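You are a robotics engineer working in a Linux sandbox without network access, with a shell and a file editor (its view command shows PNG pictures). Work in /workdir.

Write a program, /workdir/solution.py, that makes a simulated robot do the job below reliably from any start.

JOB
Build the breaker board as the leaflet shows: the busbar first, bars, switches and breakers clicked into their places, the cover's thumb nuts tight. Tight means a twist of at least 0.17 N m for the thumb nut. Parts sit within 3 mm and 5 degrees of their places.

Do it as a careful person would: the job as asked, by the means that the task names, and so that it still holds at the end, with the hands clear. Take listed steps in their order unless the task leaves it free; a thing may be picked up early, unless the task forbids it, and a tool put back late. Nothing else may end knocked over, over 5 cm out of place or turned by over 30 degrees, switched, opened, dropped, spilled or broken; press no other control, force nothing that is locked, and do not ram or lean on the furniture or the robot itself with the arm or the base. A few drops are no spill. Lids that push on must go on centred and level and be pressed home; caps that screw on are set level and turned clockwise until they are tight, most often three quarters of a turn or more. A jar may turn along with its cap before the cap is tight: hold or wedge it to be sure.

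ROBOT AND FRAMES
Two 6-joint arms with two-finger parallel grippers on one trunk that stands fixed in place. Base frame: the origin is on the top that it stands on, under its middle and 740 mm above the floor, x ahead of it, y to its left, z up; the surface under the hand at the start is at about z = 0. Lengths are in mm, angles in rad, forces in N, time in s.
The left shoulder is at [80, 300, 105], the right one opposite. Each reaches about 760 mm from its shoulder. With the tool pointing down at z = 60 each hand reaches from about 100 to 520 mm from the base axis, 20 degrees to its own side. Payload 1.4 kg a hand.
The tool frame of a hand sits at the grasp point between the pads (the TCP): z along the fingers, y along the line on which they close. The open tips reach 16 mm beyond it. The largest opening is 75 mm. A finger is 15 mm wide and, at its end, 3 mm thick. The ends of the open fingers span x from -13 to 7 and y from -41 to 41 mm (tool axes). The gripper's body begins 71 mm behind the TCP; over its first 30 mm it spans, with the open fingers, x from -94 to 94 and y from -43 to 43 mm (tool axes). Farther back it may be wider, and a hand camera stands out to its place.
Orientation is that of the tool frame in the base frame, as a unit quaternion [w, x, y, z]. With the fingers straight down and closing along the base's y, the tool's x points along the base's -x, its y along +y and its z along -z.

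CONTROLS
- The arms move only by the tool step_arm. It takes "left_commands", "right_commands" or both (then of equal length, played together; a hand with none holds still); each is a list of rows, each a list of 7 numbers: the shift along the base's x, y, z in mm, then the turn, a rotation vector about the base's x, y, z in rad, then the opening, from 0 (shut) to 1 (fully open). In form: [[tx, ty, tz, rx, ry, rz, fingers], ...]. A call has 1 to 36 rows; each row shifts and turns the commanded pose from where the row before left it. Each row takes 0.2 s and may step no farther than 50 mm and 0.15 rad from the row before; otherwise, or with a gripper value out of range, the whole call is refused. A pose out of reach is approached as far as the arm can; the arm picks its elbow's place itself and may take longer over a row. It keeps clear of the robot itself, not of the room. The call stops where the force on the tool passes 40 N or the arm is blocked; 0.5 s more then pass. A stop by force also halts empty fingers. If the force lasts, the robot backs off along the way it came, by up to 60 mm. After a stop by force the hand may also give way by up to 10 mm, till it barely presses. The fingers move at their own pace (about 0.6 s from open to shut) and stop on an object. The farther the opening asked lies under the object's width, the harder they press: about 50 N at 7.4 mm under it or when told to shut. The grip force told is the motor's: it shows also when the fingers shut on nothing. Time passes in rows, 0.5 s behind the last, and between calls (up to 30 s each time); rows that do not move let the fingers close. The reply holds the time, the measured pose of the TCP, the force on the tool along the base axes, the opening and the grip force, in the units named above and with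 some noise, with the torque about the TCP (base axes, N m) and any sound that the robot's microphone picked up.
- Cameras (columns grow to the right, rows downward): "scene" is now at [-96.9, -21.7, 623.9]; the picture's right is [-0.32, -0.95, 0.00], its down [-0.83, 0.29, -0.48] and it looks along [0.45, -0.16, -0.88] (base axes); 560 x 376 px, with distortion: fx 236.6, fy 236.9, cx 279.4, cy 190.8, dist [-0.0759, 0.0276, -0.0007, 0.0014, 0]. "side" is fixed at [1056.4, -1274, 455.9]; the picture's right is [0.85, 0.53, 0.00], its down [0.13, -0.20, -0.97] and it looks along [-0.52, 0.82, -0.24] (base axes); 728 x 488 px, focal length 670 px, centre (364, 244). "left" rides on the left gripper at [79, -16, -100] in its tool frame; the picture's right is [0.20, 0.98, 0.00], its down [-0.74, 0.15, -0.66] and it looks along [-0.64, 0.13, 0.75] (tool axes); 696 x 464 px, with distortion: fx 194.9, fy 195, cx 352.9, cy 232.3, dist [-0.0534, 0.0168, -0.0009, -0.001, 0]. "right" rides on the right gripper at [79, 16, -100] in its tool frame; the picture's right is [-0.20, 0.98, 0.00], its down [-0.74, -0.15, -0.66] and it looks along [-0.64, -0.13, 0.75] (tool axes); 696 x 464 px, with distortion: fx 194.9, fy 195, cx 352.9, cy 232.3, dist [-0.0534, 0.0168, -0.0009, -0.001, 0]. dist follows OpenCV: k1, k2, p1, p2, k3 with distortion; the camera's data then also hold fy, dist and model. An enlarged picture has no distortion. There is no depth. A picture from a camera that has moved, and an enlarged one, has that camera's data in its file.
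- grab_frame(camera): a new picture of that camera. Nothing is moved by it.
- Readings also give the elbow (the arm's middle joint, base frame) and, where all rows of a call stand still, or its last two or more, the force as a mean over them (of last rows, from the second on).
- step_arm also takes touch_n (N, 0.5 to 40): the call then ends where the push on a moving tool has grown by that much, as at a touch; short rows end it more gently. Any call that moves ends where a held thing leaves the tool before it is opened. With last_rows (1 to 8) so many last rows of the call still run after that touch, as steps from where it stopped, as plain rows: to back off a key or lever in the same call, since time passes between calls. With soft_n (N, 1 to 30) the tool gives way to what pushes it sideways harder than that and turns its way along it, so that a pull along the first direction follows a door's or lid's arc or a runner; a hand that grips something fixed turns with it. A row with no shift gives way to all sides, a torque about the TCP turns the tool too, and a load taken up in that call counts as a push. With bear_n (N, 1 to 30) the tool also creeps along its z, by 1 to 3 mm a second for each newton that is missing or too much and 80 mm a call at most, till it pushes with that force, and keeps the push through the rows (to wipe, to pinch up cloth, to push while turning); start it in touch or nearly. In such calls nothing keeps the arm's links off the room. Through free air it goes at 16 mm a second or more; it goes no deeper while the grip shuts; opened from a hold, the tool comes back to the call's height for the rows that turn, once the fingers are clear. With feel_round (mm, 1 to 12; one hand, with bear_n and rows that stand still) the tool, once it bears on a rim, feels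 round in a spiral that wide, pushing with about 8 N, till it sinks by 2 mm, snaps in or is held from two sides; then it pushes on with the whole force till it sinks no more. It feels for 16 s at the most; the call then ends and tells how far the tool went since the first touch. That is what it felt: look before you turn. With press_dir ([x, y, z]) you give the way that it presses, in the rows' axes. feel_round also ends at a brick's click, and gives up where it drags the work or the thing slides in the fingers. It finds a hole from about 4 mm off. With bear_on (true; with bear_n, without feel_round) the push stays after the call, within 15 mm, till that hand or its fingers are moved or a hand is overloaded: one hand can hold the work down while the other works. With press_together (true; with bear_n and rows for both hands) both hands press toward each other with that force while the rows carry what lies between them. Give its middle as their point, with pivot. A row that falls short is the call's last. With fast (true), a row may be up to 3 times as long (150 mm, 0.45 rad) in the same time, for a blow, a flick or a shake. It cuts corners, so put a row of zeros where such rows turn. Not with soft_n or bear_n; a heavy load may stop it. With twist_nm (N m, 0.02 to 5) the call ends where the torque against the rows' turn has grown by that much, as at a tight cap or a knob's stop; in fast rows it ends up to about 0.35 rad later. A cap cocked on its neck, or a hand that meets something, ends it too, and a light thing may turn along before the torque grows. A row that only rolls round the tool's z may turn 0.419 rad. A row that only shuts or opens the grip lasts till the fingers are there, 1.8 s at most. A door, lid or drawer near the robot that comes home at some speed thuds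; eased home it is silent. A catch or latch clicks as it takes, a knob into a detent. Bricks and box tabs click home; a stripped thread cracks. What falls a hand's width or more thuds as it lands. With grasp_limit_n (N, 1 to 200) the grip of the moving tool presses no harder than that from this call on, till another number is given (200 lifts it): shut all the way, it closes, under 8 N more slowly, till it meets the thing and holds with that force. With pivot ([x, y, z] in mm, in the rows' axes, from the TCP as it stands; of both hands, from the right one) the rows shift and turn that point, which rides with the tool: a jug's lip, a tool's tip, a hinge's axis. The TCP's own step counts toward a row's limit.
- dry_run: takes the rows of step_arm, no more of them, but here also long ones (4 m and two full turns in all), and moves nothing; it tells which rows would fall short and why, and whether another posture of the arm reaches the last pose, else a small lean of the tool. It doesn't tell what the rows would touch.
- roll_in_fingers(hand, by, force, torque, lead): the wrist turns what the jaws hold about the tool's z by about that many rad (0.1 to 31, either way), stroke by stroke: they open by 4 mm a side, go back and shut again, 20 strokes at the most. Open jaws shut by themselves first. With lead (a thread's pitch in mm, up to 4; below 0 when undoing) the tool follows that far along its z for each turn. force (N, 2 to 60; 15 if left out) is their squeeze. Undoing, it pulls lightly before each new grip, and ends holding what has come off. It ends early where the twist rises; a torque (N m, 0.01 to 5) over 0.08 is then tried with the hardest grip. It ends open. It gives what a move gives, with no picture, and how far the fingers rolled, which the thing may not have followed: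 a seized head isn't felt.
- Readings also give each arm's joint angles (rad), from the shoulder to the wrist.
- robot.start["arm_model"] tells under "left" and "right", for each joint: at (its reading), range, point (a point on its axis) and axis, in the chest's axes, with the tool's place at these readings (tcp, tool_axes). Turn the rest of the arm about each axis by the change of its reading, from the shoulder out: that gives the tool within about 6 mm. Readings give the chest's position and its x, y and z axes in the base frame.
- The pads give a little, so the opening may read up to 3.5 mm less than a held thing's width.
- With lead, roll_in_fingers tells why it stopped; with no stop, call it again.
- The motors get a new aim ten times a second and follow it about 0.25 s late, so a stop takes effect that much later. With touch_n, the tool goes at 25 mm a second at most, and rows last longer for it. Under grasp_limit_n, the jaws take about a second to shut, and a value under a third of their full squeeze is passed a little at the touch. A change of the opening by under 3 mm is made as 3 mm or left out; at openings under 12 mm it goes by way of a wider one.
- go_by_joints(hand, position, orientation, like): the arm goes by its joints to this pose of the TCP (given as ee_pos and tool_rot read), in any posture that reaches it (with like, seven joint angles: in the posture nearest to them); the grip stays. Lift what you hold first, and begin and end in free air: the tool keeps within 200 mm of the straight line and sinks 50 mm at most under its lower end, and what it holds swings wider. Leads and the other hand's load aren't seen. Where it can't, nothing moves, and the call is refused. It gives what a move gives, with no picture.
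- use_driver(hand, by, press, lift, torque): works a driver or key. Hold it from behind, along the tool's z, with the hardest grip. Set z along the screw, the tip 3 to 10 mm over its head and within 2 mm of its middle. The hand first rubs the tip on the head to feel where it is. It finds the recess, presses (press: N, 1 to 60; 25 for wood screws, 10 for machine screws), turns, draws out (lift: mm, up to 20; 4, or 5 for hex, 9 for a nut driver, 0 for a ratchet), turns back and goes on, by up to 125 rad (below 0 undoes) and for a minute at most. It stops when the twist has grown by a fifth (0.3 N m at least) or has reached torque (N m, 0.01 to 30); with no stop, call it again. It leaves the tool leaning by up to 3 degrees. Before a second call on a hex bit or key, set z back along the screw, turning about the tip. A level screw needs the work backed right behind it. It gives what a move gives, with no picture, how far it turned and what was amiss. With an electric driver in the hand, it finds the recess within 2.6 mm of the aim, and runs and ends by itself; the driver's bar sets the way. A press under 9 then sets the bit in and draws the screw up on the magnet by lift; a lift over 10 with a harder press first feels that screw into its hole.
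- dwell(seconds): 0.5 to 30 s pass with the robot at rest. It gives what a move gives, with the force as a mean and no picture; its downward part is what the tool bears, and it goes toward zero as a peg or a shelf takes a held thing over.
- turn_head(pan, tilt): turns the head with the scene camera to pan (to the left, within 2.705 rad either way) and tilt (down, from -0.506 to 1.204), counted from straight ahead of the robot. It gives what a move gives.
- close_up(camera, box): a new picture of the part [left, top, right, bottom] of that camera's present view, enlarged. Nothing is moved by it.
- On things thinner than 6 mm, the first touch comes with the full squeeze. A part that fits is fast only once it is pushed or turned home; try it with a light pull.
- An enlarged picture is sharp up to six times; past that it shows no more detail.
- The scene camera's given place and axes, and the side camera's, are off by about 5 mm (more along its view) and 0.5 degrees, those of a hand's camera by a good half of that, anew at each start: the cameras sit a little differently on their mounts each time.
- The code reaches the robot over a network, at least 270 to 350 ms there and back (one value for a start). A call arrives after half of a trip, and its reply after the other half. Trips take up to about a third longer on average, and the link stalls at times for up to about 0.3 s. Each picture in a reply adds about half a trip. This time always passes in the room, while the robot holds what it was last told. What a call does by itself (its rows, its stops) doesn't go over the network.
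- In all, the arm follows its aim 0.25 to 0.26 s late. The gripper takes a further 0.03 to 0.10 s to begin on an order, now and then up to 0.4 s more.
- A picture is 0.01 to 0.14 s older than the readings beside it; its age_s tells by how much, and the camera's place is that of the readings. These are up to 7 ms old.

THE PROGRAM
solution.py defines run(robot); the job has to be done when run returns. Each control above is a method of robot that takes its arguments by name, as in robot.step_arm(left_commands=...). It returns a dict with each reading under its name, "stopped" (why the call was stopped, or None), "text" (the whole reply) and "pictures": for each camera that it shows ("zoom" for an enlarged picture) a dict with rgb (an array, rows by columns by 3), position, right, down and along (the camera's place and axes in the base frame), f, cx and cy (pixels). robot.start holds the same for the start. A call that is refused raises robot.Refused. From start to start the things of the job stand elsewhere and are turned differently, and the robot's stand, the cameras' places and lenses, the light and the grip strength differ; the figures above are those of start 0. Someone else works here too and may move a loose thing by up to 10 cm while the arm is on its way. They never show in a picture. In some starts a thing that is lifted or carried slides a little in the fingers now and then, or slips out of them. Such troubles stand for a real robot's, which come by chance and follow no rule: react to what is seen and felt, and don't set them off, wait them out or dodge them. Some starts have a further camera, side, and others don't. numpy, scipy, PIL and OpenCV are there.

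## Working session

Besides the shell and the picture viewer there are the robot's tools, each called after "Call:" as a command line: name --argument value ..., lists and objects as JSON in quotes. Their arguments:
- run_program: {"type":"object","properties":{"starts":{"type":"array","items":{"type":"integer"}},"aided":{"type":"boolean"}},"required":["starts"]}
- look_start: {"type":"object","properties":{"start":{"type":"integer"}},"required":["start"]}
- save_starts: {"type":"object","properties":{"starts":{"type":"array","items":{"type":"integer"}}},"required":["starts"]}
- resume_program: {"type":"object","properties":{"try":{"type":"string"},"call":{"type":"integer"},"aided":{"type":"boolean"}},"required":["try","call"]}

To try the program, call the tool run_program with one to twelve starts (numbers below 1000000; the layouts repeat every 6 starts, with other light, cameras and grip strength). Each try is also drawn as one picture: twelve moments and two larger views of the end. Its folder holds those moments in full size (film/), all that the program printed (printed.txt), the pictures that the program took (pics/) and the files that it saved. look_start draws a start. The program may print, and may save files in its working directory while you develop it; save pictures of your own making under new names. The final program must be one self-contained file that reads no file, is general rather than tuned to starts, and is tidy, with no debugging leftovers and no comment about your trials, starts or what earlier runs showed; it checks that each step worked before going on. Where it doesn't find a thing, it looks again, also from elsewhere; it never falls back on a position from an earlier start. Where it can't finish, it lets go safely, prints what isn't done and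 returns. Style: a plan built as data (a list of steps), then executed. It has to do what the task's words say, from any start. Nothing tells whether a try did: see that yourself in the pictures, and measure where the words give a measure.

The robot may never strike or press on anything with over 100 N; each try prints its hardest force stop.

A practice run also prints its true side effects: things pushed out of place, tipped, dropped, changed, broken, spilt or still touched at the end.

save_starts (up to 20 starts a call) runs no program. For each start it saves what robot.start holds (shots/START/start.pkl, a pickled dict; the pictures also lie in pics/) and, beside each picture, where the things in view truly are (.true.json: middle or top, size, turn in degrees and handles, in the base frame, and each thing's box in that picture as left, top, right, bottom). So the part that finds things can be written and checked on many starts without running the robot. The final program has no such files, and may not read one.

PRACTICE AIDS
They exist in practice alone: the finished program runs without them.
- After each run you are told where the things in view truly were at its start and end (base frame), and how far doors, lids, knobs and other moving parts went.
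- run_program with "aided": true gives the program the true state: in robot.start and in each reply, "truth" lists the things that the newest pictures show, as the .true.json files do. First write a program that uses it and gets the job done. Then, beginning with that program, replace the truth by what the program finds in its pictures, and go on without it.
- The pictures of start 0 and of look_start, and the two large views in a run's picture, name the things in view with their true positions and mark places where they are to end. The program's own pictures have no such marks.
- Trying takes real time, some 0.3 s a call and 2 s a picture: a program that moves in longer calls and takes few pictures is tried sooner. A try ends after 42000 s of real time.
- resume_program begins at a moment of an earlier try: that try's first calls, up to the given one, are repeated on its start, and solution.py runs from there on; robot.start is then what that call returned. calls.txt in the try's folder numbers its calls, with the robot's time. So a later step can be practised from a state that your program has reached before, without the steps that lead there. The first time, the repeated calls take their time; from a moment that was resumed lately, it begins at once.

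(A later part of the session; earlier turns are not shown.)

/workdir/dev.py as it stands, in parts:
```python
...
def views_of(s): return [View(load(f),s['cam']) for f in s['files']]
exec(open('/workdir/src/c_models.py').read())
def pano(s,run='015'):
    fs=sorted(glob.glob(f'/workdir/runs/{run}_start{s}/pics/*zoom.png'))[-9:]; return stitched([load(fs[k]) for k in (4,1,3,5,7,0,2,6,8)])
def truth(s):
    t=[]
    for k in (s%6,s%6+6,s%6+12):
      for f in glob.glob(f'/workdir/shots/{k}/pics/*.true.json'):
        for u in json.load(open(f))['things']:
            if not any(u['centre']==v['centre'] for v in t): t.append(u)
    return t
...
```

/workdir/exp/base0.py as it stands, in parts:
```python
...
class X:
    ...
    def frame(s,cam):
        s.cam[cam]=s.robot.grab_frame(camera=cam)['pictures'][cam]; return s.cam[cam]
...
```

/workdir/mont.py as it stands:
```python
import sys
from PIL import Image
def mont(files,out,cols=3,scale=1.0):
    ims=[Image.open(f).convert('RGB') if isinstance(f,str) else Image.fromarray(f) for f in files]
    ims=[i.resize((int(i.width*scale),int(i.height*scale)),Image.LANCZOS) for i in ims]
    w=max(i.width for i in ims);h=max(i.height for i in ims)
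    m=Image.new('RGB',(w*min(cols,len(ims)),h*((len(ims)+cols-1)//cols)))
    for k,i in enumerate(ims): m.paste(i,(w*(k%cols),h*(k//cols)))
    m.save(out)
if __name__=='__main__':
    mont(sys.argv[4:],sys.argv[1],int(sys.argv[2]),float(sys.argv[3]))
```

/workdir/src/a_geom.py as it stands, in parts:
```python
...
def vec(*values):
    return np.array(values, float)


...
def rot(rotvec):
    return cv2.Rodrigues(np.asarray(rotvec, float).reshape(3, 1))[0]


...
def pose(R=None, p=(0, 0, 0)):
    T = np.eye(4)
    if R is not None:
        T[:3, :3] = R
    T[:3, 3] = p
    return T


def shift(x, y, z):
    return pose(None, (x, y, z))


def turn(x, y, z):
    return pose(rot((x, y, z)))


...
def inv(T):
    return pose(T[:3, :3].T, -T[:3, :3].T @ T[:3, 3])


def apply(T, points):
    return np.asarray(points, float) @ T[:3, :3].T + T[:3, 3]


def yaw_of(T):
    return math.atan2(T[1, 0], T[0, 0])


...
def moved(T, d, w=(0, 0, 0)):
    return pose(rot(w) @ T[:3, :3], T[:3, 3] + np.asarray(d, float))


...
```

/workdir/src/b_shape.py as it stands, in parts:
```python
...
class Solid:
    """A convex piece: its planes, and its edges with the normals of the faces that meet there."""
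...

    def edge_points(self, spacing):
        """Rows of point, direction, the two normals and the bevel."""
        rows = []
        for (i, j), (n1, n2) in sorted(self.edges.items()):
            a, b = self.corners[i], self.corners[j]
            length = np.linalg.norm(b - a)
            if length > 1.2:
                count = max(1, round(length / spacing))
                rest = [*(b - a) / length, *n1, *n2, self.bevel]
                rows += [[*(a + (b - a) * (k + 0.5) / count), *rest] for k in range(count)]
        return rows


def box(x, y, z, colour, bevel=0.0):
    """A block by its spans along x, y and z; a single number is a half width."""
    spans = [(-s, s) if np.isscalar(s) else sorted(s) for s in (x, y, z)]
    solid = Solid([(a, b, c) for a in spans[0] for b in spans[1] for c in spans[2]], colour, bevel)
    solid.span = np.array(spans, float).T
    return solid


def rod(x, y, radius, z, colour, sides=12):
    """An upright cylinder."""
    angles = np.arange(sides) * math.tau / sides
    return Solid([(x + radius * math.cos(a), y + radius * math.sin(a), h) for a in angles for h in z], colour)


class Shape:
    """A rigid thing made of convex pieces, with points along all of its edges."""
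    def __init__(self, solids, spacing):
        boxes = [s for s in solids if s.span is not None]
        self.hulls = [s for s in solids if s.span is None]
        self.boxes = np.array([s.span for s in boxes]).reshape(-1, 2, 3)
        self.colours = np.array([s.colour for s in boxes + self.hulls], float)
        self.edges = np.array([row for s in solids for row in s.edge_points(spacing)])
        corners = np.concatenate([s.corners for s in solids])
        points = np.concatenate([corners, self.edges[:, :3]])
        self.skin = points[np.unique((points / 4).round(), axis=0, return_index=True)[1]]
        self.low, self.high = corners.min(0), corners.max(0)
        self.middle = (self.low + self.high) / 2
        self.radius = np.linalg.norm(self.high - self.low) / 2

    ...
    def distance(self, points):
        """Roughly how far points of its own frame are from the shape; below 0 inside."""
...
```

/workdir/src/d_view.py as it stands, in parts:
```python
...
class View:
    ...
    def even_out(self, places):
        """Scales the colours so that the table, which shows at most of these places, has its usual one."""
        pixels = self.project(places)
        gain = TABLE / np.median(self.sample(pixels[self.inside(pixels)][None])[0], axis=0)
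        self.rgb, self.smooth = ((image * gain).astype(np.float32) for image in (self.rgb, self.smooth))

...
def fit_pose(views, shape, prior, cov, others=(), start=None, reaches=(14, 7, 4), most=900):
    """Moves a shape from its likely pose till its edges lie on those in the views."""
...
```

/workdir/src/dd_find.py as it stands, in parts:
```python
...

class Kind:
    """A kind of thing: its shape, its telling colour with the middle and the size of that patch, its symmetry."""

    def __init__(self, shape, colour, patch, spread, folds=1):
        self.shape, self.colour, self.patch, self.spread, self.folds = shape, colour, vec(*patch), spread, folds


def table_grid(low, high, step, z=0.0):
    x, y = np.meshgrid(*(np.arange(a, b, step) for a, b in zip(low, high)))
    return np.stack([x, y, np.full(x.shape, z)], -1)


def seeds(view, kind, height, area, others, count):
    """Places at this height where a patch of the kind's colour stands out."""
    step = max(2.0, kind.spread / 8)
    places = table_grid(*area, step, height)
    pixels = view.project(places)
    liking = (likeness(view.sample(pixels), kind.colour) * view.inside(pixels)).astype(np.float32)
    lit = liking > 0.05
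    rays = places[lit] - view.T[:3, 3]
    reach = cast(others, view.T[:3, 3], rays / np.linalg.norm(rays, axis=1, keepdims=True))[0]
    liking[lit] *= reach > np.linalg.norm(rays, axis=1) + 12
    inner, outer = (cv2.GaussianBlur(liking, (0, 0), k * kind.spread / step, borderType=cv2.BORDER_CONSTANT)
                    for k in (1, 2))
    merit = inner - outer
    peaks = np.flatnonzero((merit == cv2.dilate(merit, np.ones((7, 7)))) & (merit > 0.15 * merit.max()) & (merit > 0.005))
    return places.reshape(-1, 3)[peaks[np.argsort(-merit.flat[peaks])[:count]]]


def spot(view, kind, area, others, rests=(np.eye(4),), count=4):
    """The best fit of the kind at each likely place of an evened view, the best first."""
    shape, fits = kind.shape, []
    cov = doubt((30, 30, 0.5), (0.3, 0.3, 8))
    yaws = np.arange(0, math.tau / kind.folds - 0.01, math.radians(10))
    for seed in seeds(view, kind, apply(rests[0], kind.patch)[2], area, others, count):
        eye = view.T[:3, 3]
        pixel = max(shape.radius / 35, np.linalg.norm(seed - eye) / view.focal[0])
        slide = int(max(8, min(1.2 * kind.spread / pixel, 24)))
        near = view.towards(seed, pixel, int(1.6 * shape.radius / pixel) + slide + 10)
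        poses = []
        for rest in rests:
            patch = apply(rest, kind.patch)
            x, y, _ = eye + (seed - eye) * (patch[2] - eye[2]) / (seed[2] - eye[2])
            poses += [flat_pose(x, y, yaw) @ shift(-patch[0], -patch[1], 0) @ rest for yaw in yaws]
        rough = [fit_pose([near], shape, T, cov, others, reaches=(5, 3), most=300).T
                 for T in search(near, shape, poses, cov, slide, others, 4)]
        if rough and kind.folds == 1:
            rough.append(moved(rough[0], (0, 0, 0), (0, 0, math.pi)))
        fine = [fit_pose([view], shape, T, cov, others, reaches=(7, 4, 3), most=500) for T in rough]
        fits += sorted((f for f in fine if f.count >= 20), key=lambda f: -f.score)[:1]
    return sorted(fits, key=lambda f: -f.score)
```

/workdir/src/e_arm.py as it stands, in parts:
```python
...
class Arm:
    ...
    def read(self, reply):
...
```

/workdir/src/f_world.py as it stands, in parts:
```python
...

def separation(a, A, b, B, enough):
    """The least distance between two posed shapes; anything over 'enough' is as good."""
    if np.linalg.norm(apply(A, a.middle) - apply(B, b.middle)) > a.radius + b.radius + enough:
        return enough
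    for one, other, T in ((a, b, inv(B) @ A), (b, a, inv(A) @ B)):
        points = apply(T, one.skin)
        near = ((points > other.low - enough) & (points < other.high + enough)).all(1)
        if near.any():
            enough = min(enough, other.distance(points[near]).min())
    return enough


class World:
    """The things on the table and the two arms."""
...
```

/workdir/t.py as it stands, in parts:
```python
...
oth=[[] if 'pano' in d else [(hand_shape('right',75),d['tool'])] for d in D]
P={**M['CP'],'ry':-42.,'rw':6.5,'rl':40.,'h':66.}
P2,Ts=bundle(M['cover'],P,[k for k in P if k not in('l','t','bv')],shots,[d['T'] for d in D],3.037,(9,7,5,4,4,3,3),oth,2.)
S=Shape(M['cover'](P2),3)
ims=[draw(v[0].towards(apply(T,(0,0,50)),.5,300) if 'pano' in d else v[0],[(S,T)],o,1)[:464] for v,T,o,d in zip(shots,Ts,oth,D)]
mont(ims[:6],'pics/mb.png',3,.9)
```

View /workdir/pics/mb.png

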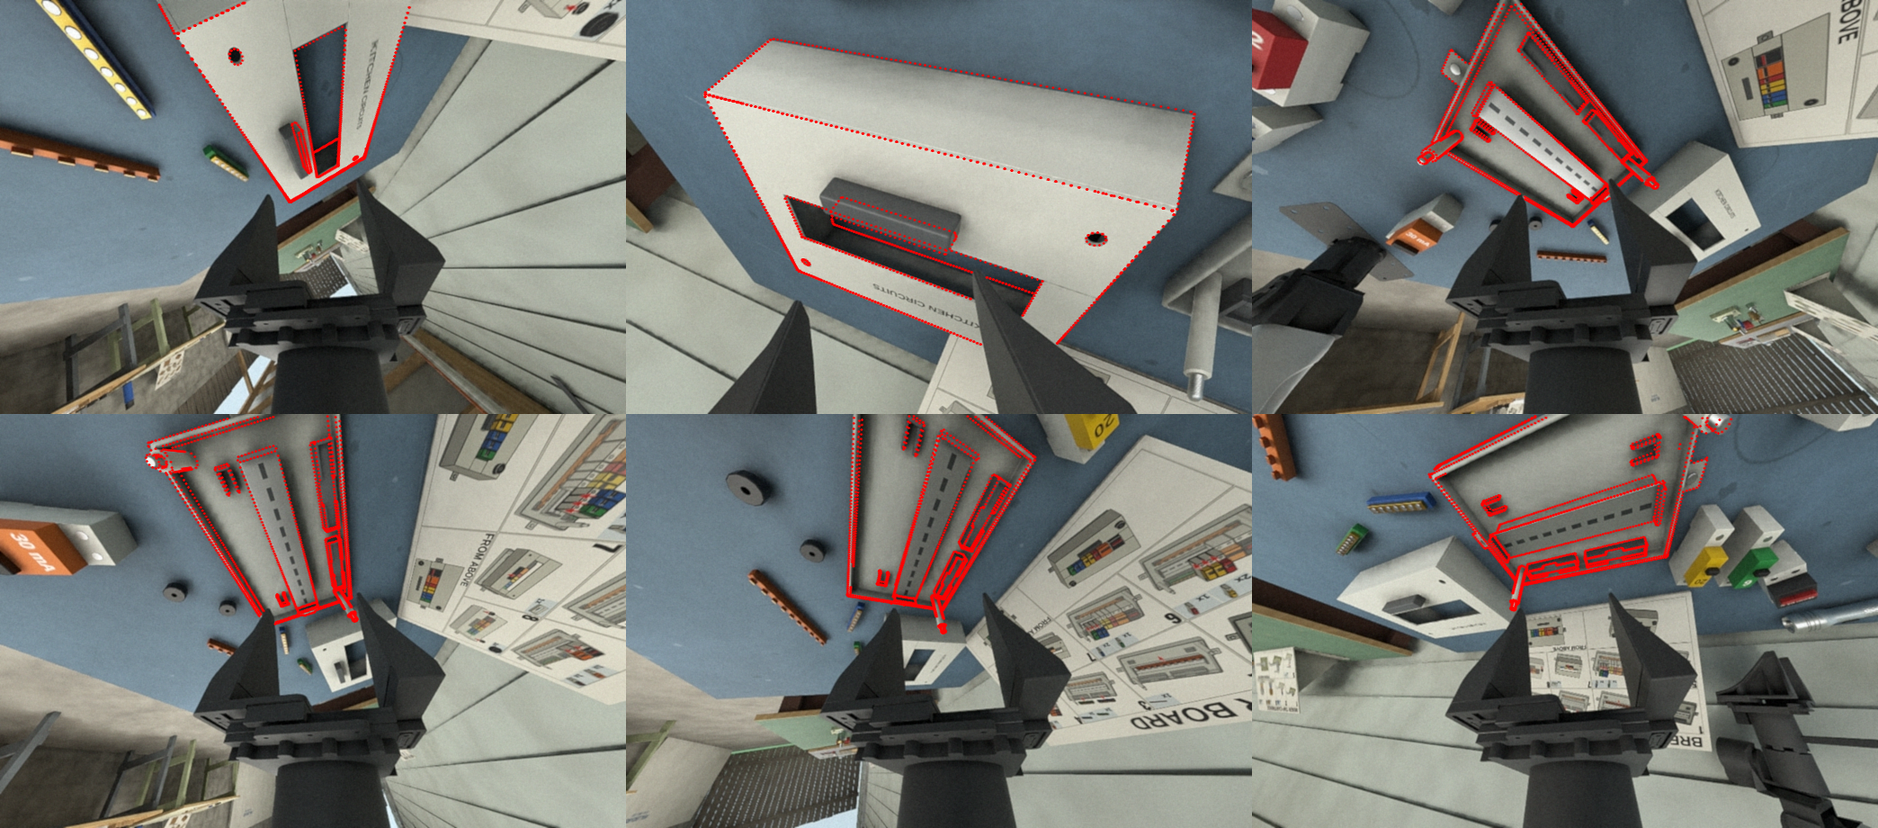

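```bash
cd /workdir && sed -i 's/Image.fromarray(f)/Image.fromarray(f.clip(0,255).astype("uint8"))/' mont.py && sed -i "s/'ry':-42.,'rw':6.5,'rl':40.,'h':66./'ry':-40.,'rw':7.,'rl':40.,'h':64./; s/(9,7,5,4,4,3,3)/(4,4,3,3)/; s/mont(ims\[:6\],'pics\/mb.png',3,.9)/mont([ims[k] for k in (1,3,4)],'pics\/mb.png',3,.9)/" t.py && python3 t.py
```

```text
w=85.00(0.08) h=62.61(0.12) wl=91.21(0.09) ww=23.25(0.05) rl=39.60(0.16) ry=-40.98(0.14) rw=5.35(0.11) rz=80.09(0.23) hx=101.98(0.11) hy=61.91(0.13) hr=3.97(0.08)
scores [0.76 0.58 0.62 0.64 0.73 0.72 0.78 0.72]
```

View /workdir/pics/mb.png

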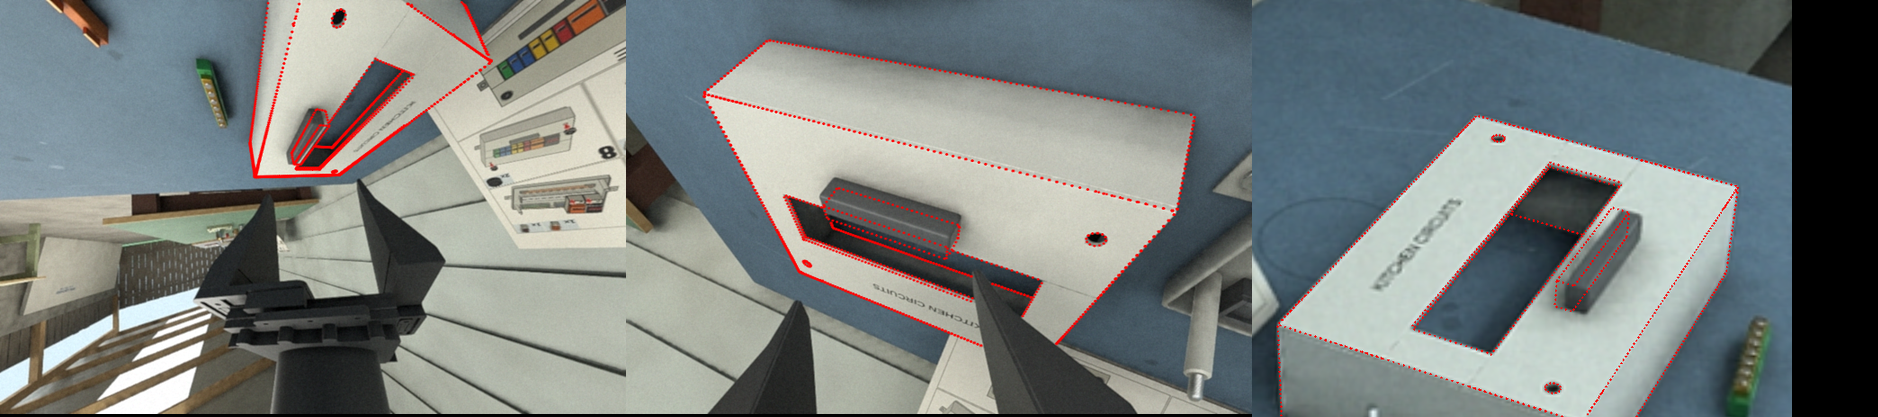

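```bash
cd /workdir && sed -i "s/'ry':-40.,'rw':7./'ry':-49.,'rw':6./; s/(4,4,3,3)/(7,5,4,3,3)/" t.py && python3 t.py
```

```text
w=84.99(0.08) h=62.67(0.12) wl=91.21(0.09) ww=23.24(0.05) rl=39.63(0.12) ry=-47.45(0.10) rw=7.04(0.07) rz=79.82(0.17) hx=101.99(0.11) hy=61.90(0.13) hr=3.97(0.08)
scores [0.8  0.63 0.64 0.68 0.77 0.75 0.83 0.77]
```

View /workdir/pics/mb.png

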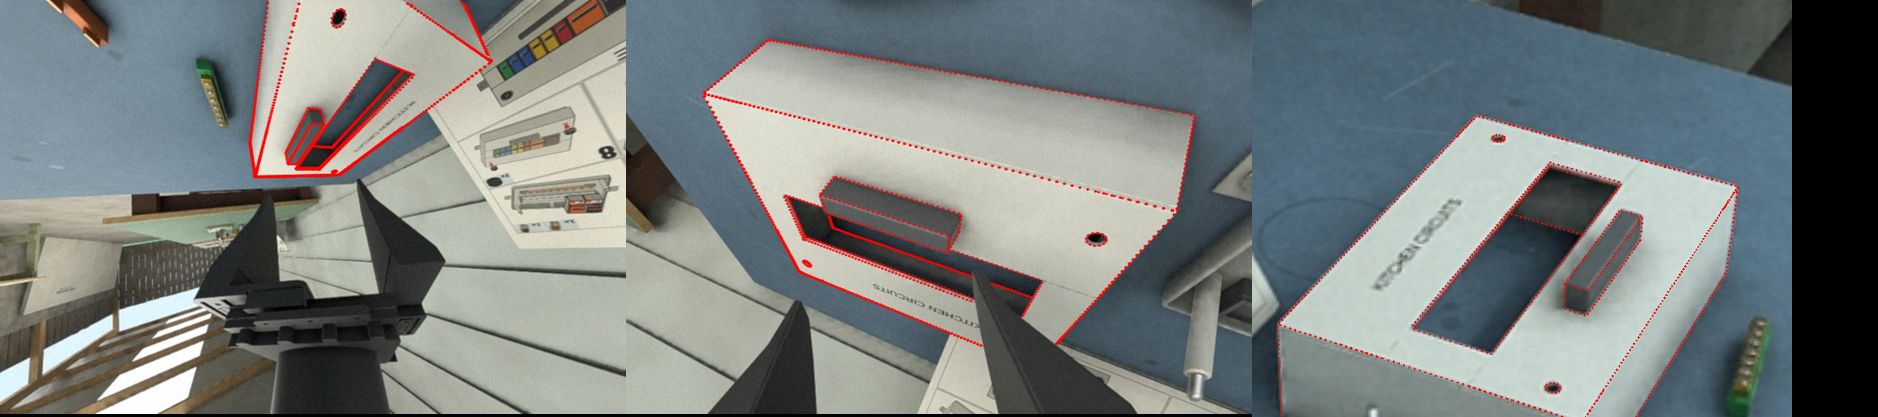

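```bash
cd /workdir && cp -r src src_old && git init -q . 2>/dev/null; printf 'runs\nshots\npics\nstart0\n__pycache__\n*.pkl\n' > .gitignore
python3 - <<'E'
s=open('src/b_shape.py').read()
s=s.replace('''    def edge_points(self''','''    def shifted(self, by):
        other = Solid(self.corners + by, self.colour, self.bevel)
        other.span = None if self.span is None else self.span + by
        return other

    def edge_points(self''')
s=s.replace('''        boxes = [s for s in solids if s.span is not None]
''','''        self.solids, boxes = solids, [s for s in solids if s.span is not None]
''')
s+='''

def separation(a, A, b, B, enough):
    """The least distance between two posed shapes; anything over 'enough' is as good."""
    if np.linalg.norm(apply(A, a.middle) - apply(B, b.middle)) > a.radius + b.radius + enough:
        return enough
    for one, other, T in ((a, b, inv(B) @ A), (b, a, inv(A) @ B)):
        points = apply(T, one.skin)
        near = ((points > other.low - enough) & (points < other.high + enough)).all(1)
        if near.any():
            enough = min(enough, other.distance(points[near]).min())
    return enough
'''
open('src/b_shape.py','w').write(s)
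E
cat > src/c_models.py <<'E'


# ---------------------------------------------------------------- the kit and the robot, in mm

GREY, DARK, STEEL, SLOT = (170, 170, 165), (85, 85, 90), (135, 135, 130), (60, 60, 60)
WHITE, BLACK, SHADE = (225, 225, 220), (50, 48, 50), (60, 66, 70, 1)
BRASS, COPPER, SCREW = (175, 140, 60, 0.35), (170, 90, 45, 0.4), (200, 200, 205, 0.5)
PAINT = {'black': BLACK, 'orange': (228, 125, 55), 'red': (200, 55, 55),
         'yellow': (230, 195, 45), 'blue': (50, 100, 195), 'green': (55, 150, 80)}
PITCH = 18.0
POST = vec(102, 62)
FINGERTIP = 16.0


def board_shape():
    """x runs along the rail, y towards the holders of the bars, z up from the table."""
    solids = [box(116, 81, (0, 4.3), GREY), box(94, 17, (28.8, 30.2), STEEL), box(91.7, 14.4, (4, 28.8), GREY, 2)]
    for k in range(10):
        x = (k - 4.5) * PITCH
        solids.append(box((x - 5.45, x + 5.45), 2.45, (30.2, 30.25), SLOT))
    for a in (-1, 1):
        x = a * 48
        solids += [box((a * 116.1, a * 113), 81, (0, 22.1), GREY, 1), box(116, (a * 81, a * 77.9), (0, 22.1), GREY, 1),
                   box((a * 116, a * 138), 11.8, (0, 3), GREY), box((a * 90.7, a * 94.2), 17, (30, 41.7), DARK, 0.6),
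                   box((x - 41.4, x + 41.4), (54.5, 73.5), (4, 18), DARK, 0.6),
                   box((a * 88.7, a * 91.7), (-43.4, -29.4), (4, 14), DARK, 0.6),
                   rod(*a * POST, 5.8, (4, 73.2), WHITE), rod(*a * POST, 3.15, (73.2, 86.6), GREY)]
        for b in (-1, 1):
            solids += [box((a * 70, a * 91.7), (-36.4 + b * 7, -36.4 + b * 4.05), (4, 14), DARK, 0.6),
                       box((x + b * 41.4, x + b * 38.4), (54.5, 73.5), (18, 22), DARK, 0.6)]
            solids += [box((x + b * 12, x + b * 41.4), (64 + c * 9.5, 64 + c * 6.5), (18, 22), DARK, 0.6)
                       for c in (-1, 1)]
    return Shape(solids, 3.0)


def module_shape(colour, slots):
    """A switch or a breaker: a white body with a notch for the rail, a coloured nose and a lever."""
    half = slots * PITCH / 2 - 0.3
    lever = PAINT['red'] if colour == 'black' else BLACK
    return Shape([box(half, 42, (4.4, 46), WHITE, 0.5), box(half, (18.5, 42), (0, 6), WHITE, 0.5),
                  box(half, (-42, -18.5), (0, 6), WHITE, 0.5), box(half - 0.07, 22.4, (46, 66.2), PAINT[colour], 0.5),
                  box(half - 3, (-11.4, -4.7), (66.2, 74.1), lever, 1.4)], 2.0)


def bar_shape(colour):
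    screws = [rod(k * 28 / 3, 0, 2.7, (18, 19.3), SCREW) for k in range(-3, 4)]
    return Shape([box(38, 6, (0, 12), PAINT[colour], 1), box(34, 3.9, (12, 18), BRASS, 0.3)] + screws, 1.5)


def busbar_shape():
    teeth = [box((x - 3.9, x + 3.9), 0.95, (14, 20), COPPER) for x in (np.arange(10) - 4.5) * PITCH]
    return Shape([box(88, 3.5, (0, 14), PAINT['orange'], 0.7)] + teeth, 2.0)


def cover_shape():
    solids = [box(39.7, (-54.5, -40.5), (64, 81.5), (105, 105, 105), 1.5)]
    for a in (-1, 1):
        solids += [box(120, (a * 23.25, a * 85), (61, 64), WHITE), box((a * 91.2, a * 120), 85, (61, 64), WHITE),
                   box(120, (a * 82, a * 85), (0.5, 64), WHITE), box((a * 117, a * 120), 85, (0.5, 64), WHITE),
                   box(117, (a * 81.9, a * 82), (0.5, 61), SHADE), box((a * 116.9, a * 117), 82, (0.5, 61), SHADE),
                   rod(*a * POST, 4, (64, 64.05), SLOT)]
    return Shape(solids, 3.0)


def nut_shape():
    return Shape([rod(0, 0, 12.55, (0, 18), (55, 57, 62), 24), rod(0, 0, 3.4, (18, 18.05), (15, 15, 15))], 1.5)


def leaflet_shape():
    panel = [(x, y + t, z) for x in (-210, 210) for y, z in ((-96, 0), (38, 265)) for t in (0, 3)]
    return Shape([Solid(panel, WHITE), box(210, (-93, 96), (0, 2), GREY)], 8.0)


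def stand_shape():
    """The head's pole and the feet of both arms, in the base frame."""
    ring = np.arange(8) * math.tau / 8
    pole = [(x + 22 * math.cos(a), 22 * math.sin(a), z) for x, z in ((0, 60), (-135, 500)) for a in ring]
    solids = [rod(0, 0, 56, (0, 10), GREY), rod(0, 0, 44, (10, 75), BLACK), Solid(pole, BLACK)]
    for y in (-300, 300):
        solids += [rod(60, y, 58, (0, 140), BLACK), box((22, 98), (y - 105, y + 105), (0, 6), BLACK)]
    return Shape(solids, 8.0)


@functools.lru_cache(maxsize=None)
def fingers_shape(opening, spacing=4.0):
    """Both fingers in the tool frame, each by its cross-sections: z, near and far edge, inner and outer face."""
    sections = [(FINGERTIP, 3.9, -4.7, 0, 3.4), (8.4, 5.5, -15.4, 0, 4.2), (-9.4, 5.1, -29.2, 0.2, 7.4),
                (-55, 5.5, -65.3, 3.2, 26.2)]
    solids = []
    for a in (-1, 1):
        rings = [[(x, a * (opening / 2 + y), z)
                  for x, y in ((near, inner), (near, outer), (far, inner + 0.5 * (z < 12)), (far, inner + 2.6))]
                 for z, near, far, inner, outer in sections]
        solids += [Solid(low + high, (55, 55, 57)) for low, high in zip(rings, rings[1:])]
    return Shape(solids, spacing)


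@functools.lru_cache(maxsize=None)
def palm_shape(side):
    """The gripper's body with its camera and the wrist, in the tool frame."""
    y = 16 if side == 'right' else -16
    stalk = [(x, y + b, z + c) for x, z in ((70, -112), (-20, -165)) for b in (-6, 6) for c in (-6, 6)]
    return Shape([box((-94, 7), 48, (-80, -55), BLACK), rod(-44, 0, 32, (-200, -80), BLACK, 8),
                  box((-96, -70), 22, (-120, -80), BLACK), box((62, 96), (y - 17, y + 17), (-118, -84), BLACK),
                  Solid(stalk, BLACK), box((-120, -10), 36, (-275, -135), BLACK)], 6.0)
E
cat > src/cc_kinds.py <<'E'


# ---------------------------------------------------------------- kinds of things and ways to hold them

UP = vec(0, 0, 1)
FINGERS_DOWN = np.diag([-1.0, 1.0, -1.0])


class Grasp:
    """The tool's pose in a thing's frame, from the place of the fingertips and three angles in degrees.

    The tilt is about the line on which the jaws close; a lean sets the jaws askew to the faces.
    """

    def __init__(self, tip, width, yaw, tilt, lean, cost):
        yaw_, tilt_, lean_ = np.radians((yaw, tilt, lean))
        R = rot((0, 0, yaw_)) @ rot((lean_, 0, 0)) @ rot((0, -tilt_, 0)) @ FINGERS_DOWN
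        self.T = pose(R, tip) @ shift(0, 0, -FINGERTIP)
        self.width, self.lean, self.cost = width, lean_, cost


def grasps(tips, width, tilts, yaws=(0,), leans=(0,), cost=0.0):
    """All combinations; the first tilt is the best one."""
    return [Grasp(tip, width, yaw, tilt, lean, cost + abs(tilt - tilts[0]) / 4 + abs(lean) / 2)
            for tip in tips for yaw in yaws for tilt in tilts for lean in leans]


class Kind:
    """A kind of thing.

    sign: its telling colour, the middle of that patch and the patch's size.
    folds: how many turns about its z leave it the same.
    fitting: the grasps with which it can be put into its place; moving: more that serve to shift it.
    """

    def __init__(self, name, shape, sign, folds=1, fitting=(), moving=()):
        self.name, self.shape, self.folds = name, shape, folds
        self.colour, self.patch, self.spread = sign[0], vec(*sign[1]), sign[2]
        self.fitting = sorted(fitting, key=lambda g: g.cost)
        self.moving = sorted([*fitting, *moving], key=lambda g: g.cost)
        self.twins = [turn(0, 0, k * math.tau / folds) for k in range(folds)]


def module_kind(name, colour, slots):
    sign = (PAINT['red'], (0, -8, 71), 9) if colour == 'black' else (PAINT[colour], (0, 0, 60), 14)
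    tilts = (6, 0, 13, 20, 28, -8, 36, 44)
    return Kind(name, module_shape(colour, slots), sign, 1, grasps([(-1.5, 0, 50)], 44.8, tilts[:5]),
                grasps([(-1.5, 0, 50)], 44.8, tilts, cost=0.5) + grasps([(1.5, 0, 50)], 44.8, tilts, (180,), cost=0.5)
                + grasps([(0, 0, 46)], slots * PITCH - 0.7, tilts, (90, -90), cost=1))


def bar_kind(name, colour, seen_as):
    tilts = (12, 6, 18, 24, 30, 0, 36, 42)
    return Kind(name, bar_shape(colour), (seen_as, (0, 0, 7), 18), 2, grasps([(-3, 0, 5)], 12, tilts[:4]),
                grasps([(-3, 0, 5), (-26, 0, 5), (22, 0, 5)], 12, tilts, cost=1)
                + grasps([(-3, 0, 7), (-26, 0, 7)], 12, tilts, leans=(-12, 12, -22, 22), cost=2))


def busbar_kind():
    tilts = (10, 4, 16, 22, 28, 34, 40)
    return Kind('busbar', busbar_shape(), ((150, 80, 45), (0, 0, 10), 35), 2, grasps([(-3, 0, 4)], 7, tilts[:4]),
                grasps([(-3, 0, 4), (-45, 0, 4), (40, 0, 4)], 7, tilts, cost=1)
                + grasps([(-3, 0, 6), (-45, 0, 6)], 7, tilts, leans=(-12, 12), cost=2))


def cover_kind():
    tilts = (18, 24, 30, 36, 42, 48, 54, 60)
    return Kind('cover', cover_shape(), (WHITE, (0, 0, 50), 65), 1, grasps([(-3, -47.5, 67.5)], 14, tilts[:3]),
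                grasps([(-3, -47.5, 68)], 14, tilts, cost=1) + grasps([(-24, -47.5, 68)], 14, tilts, cost=4)
                + grasps([(3, -47.5, 68)], 14, tilts, (180,), cost=1))


def nut_kind():
    return Kind('thumb nut', nut_shape(), ((40, 42, 48), (0, 0, 11), 9), 24,
                grasps([(0, 0, 5)], 24.6, (4, 10, 16, 22, 28, 34, 40)))


KINDS = {kind.name: kind for kind in [
    Kind('leaflet', leaflet_shape(), (WHITE, (0, -29, 133), 110)),
    Kind('board', board_shape(), ((135, 135, 135), (0, 0, 12), 60)),
    cover_kind(), module_kind('orange safety switch', 'orange', 2), module_kind('black main switch', 'black', 2),
    *(module_kind(colour + ' breaker', colour, 1) for colour in ('red', 'yellow', 'blue', 'green')),
    busbar_kind(), bar_kind('blue neutral bar', 'blue', (40, 75, 140)),
    bar_kind('green earth bar', 'green', (45, 105, 62)), nut_kind()]}
E
python3 - <<'E'
s=open('/workdir/src/dd_find.py').read()
i=s.index('class Kind'); j=s.index('def table_grid')
s=s[:i]+s[j:]
s=s.replace("yaws = np.arange(0, math.tau / kind.folds - 0.01, math.radians(10))","yaws = np.arange(0, math.tau / kind.folds - 0.1, math.radians(10))")
s=s.replace('''        if rough and kind.folds == 1:
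            rough.append(moved(rough[0], (0, 0, 0), (0, 0, math.pi)))
        fine = [fit_pose([view], shape, T, cov, others, reaches=(7, 4, 3), most=500) for T in rough]
        fits += sorted((f for f in fine if f.count >= 20), key=lambda f: -f.score)[:1]
    return sorted(fits, key=lambda f: -f.score)''','''        polish = lambda T: fit_pose([view], shape, T, cov, others, reaches=(7, 4, 3), most=500)
        fine = best_first(map(polish, rough))
        if fine and kind.folds == 1:
            fine = best_first([fine[0], polish(fine[0].T @ turn(0, 0, math.pi))])
        fits += fine[:1]
    return best_first(fits)''')
s=s.replace('def seeds(','''def best_first(fits):
    return sorted((f for f in fits if f.count >= 20), key=lambda f: -f.score)


def seeds(''')
open('/workdir/src/dd_find.py','w').write(s)
s=open('/workdir/dev.py').read()
s=s.replace("exec(open('/workdir/src/c_models.py').read())","for f in('c_models','cc_kinds','dd_find'): exec(open(f'/workdir/src/{f}.py').read())")
open('/workdir/dev.py','w').write(s)
E
cat > t.py <<'E'
exec(open('dev.py').read())
import time,sys
N={'cover':'breaker board cover','busbar':'comb'}
area=((-50,-650),(900,350)); out={}
for s in map(int,sys.argv[1:]):
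    v=pano(s); v.even_out(table_grid((100,-500),(600,200),10).reshape(-1,3)); others=[(stand_shape(),np.eye(4))]; t0=time.time(); line=''
    for n,k in KINDS.items():
        fs=spot(v,k,area,others); m=2 if n in('yellow breaker','blue breaker','thumb nut') else 1
        line+=f'{n[:7]}:'
        for f in fs[:m]:
            tr=[u for u in truth(s) if u['name'].startswith(N.get(n,n))]
            if tr:
                u=min(tr,key=lambda u:np.linalg.norm(u['centre'][:2]-f.T[:2,3])); e=f.T[:2,3]-u['centre'][:2]; a=(np.degrees(yaw_of(f.T))-u['yaw']+180/k.folds)%(360/k.folds)-180/k.folds
                if np.linalg.norm(e)>25 or abs(a)>8: line+='WRONG(%.0f %.0f %.0f) '%(*e,a)
            others.append((k.shape,f.T)); out.setdefault(s,[]).append((n,f.T))
        line+=' '.join('%.2f'%f.score for f in fs[:m+1])+' | '
    print(s,round(time.time()-t0),line)
    pickle.dump(out[s],open(f'found{s}.pkl','wb'))
E
(OMP_NUM_THREADS=1 python3 t.py 12 13 14 > o1.txt 2>&1 &  OMP_NUM_THREADS=1 python3 t.py 15 16 17 > o2.txt 2>&1; wait); cat o1.txt o2.txt; cp t.py test_find.py
```

```text
12 18 leaflet:0.53 0.13 | board:0.46 0.14 | cover:0.71 0.51 | orange :0.78 0.39 | black m:0.78 0.31 | red bre:0.72 0.12 | yellow :0.72 0.66 | blue br:0.72 0.70 0.18 | green b:0.72 0.12 | busbar:0.37 | blue ne:0.33 0.07 | green e:0.28 0.09 | thumb n:0.63 0.61 0.33 | 
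13 17 leaflet:0.57 0.09 | board:0.59 0.09 | cover:0.77 0.77 | orange :0.78 0.40 | black m:0.80 0.33 | red bre:0.65 0.12 | yellow :0.71 0.67 | blue br:0.75 0.72 | green b:0.67 0.13 | busbar:0.39 | blue ne:0.24 0.17 | green e:0.27 0.07 | thumb n:0.68 0.62 0.22 | 
14 18 leaflet:0.58 0.07 | board:0.62 0.15 | cover:0.79 0.50 | orange :0.78 0.40 | black m:0.78 0.35 | red bre:0.70 0.14 | yellow :0.73 0.59 | blue br:0.72 0.71 | green b:0.75 0.17 | busbar:0.41 | blue ne:0.18 0.07 | green e:0.41 0.08 | thumb n:0.68 0.64 0.21 | 
15 17 leaflet:0.45 0.07 | board:0.50 0.14 | cover:0.53 0.50 | orange :0.57 0.34 | black m:0.64 0.32 | red bre:0.60 0.10 | yellow :0.58 0.51 | blue br:0.63 0.55 0.12 | green b:0.66 0.09 | busbar:0.42 | blue ne:0.35 0.04 | green e:0.28 0.08 | thumb n:0.59 0.58 0.21 | 
16 19 leaflet:0.49 0.34 | board:0.51 0.10 | cover:0.58 0.52 | orange :0.65 0.35 | black m:0.70 0.36 | red bre:0.64 0.11 | yellow :0.62 0.58 | blue br:0.69 0.64 0.16 | green b:0.67 0.15 | busbar:0.53 | blue ne:0.29 0.04 | green e:0.44 0.07 | thumb n:0.63 0.52 0.31 | 
17 18 leaflet:0.51 0.14 | board:0.54 0.11 | cover:0.74 0.18 | orange :0.75 0.38 | black m:0.73 0.35 | red bre:0.61 0.13 | yellow :0.71 0.59 | blue br:0.69 0.68 0.11 | green b:0.70 0.16 | busbar:0.35 | blue ne:0.28 0.07 | green e:0.36 0.09 | thumb n:0.66 0.66 0.33 | 
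```

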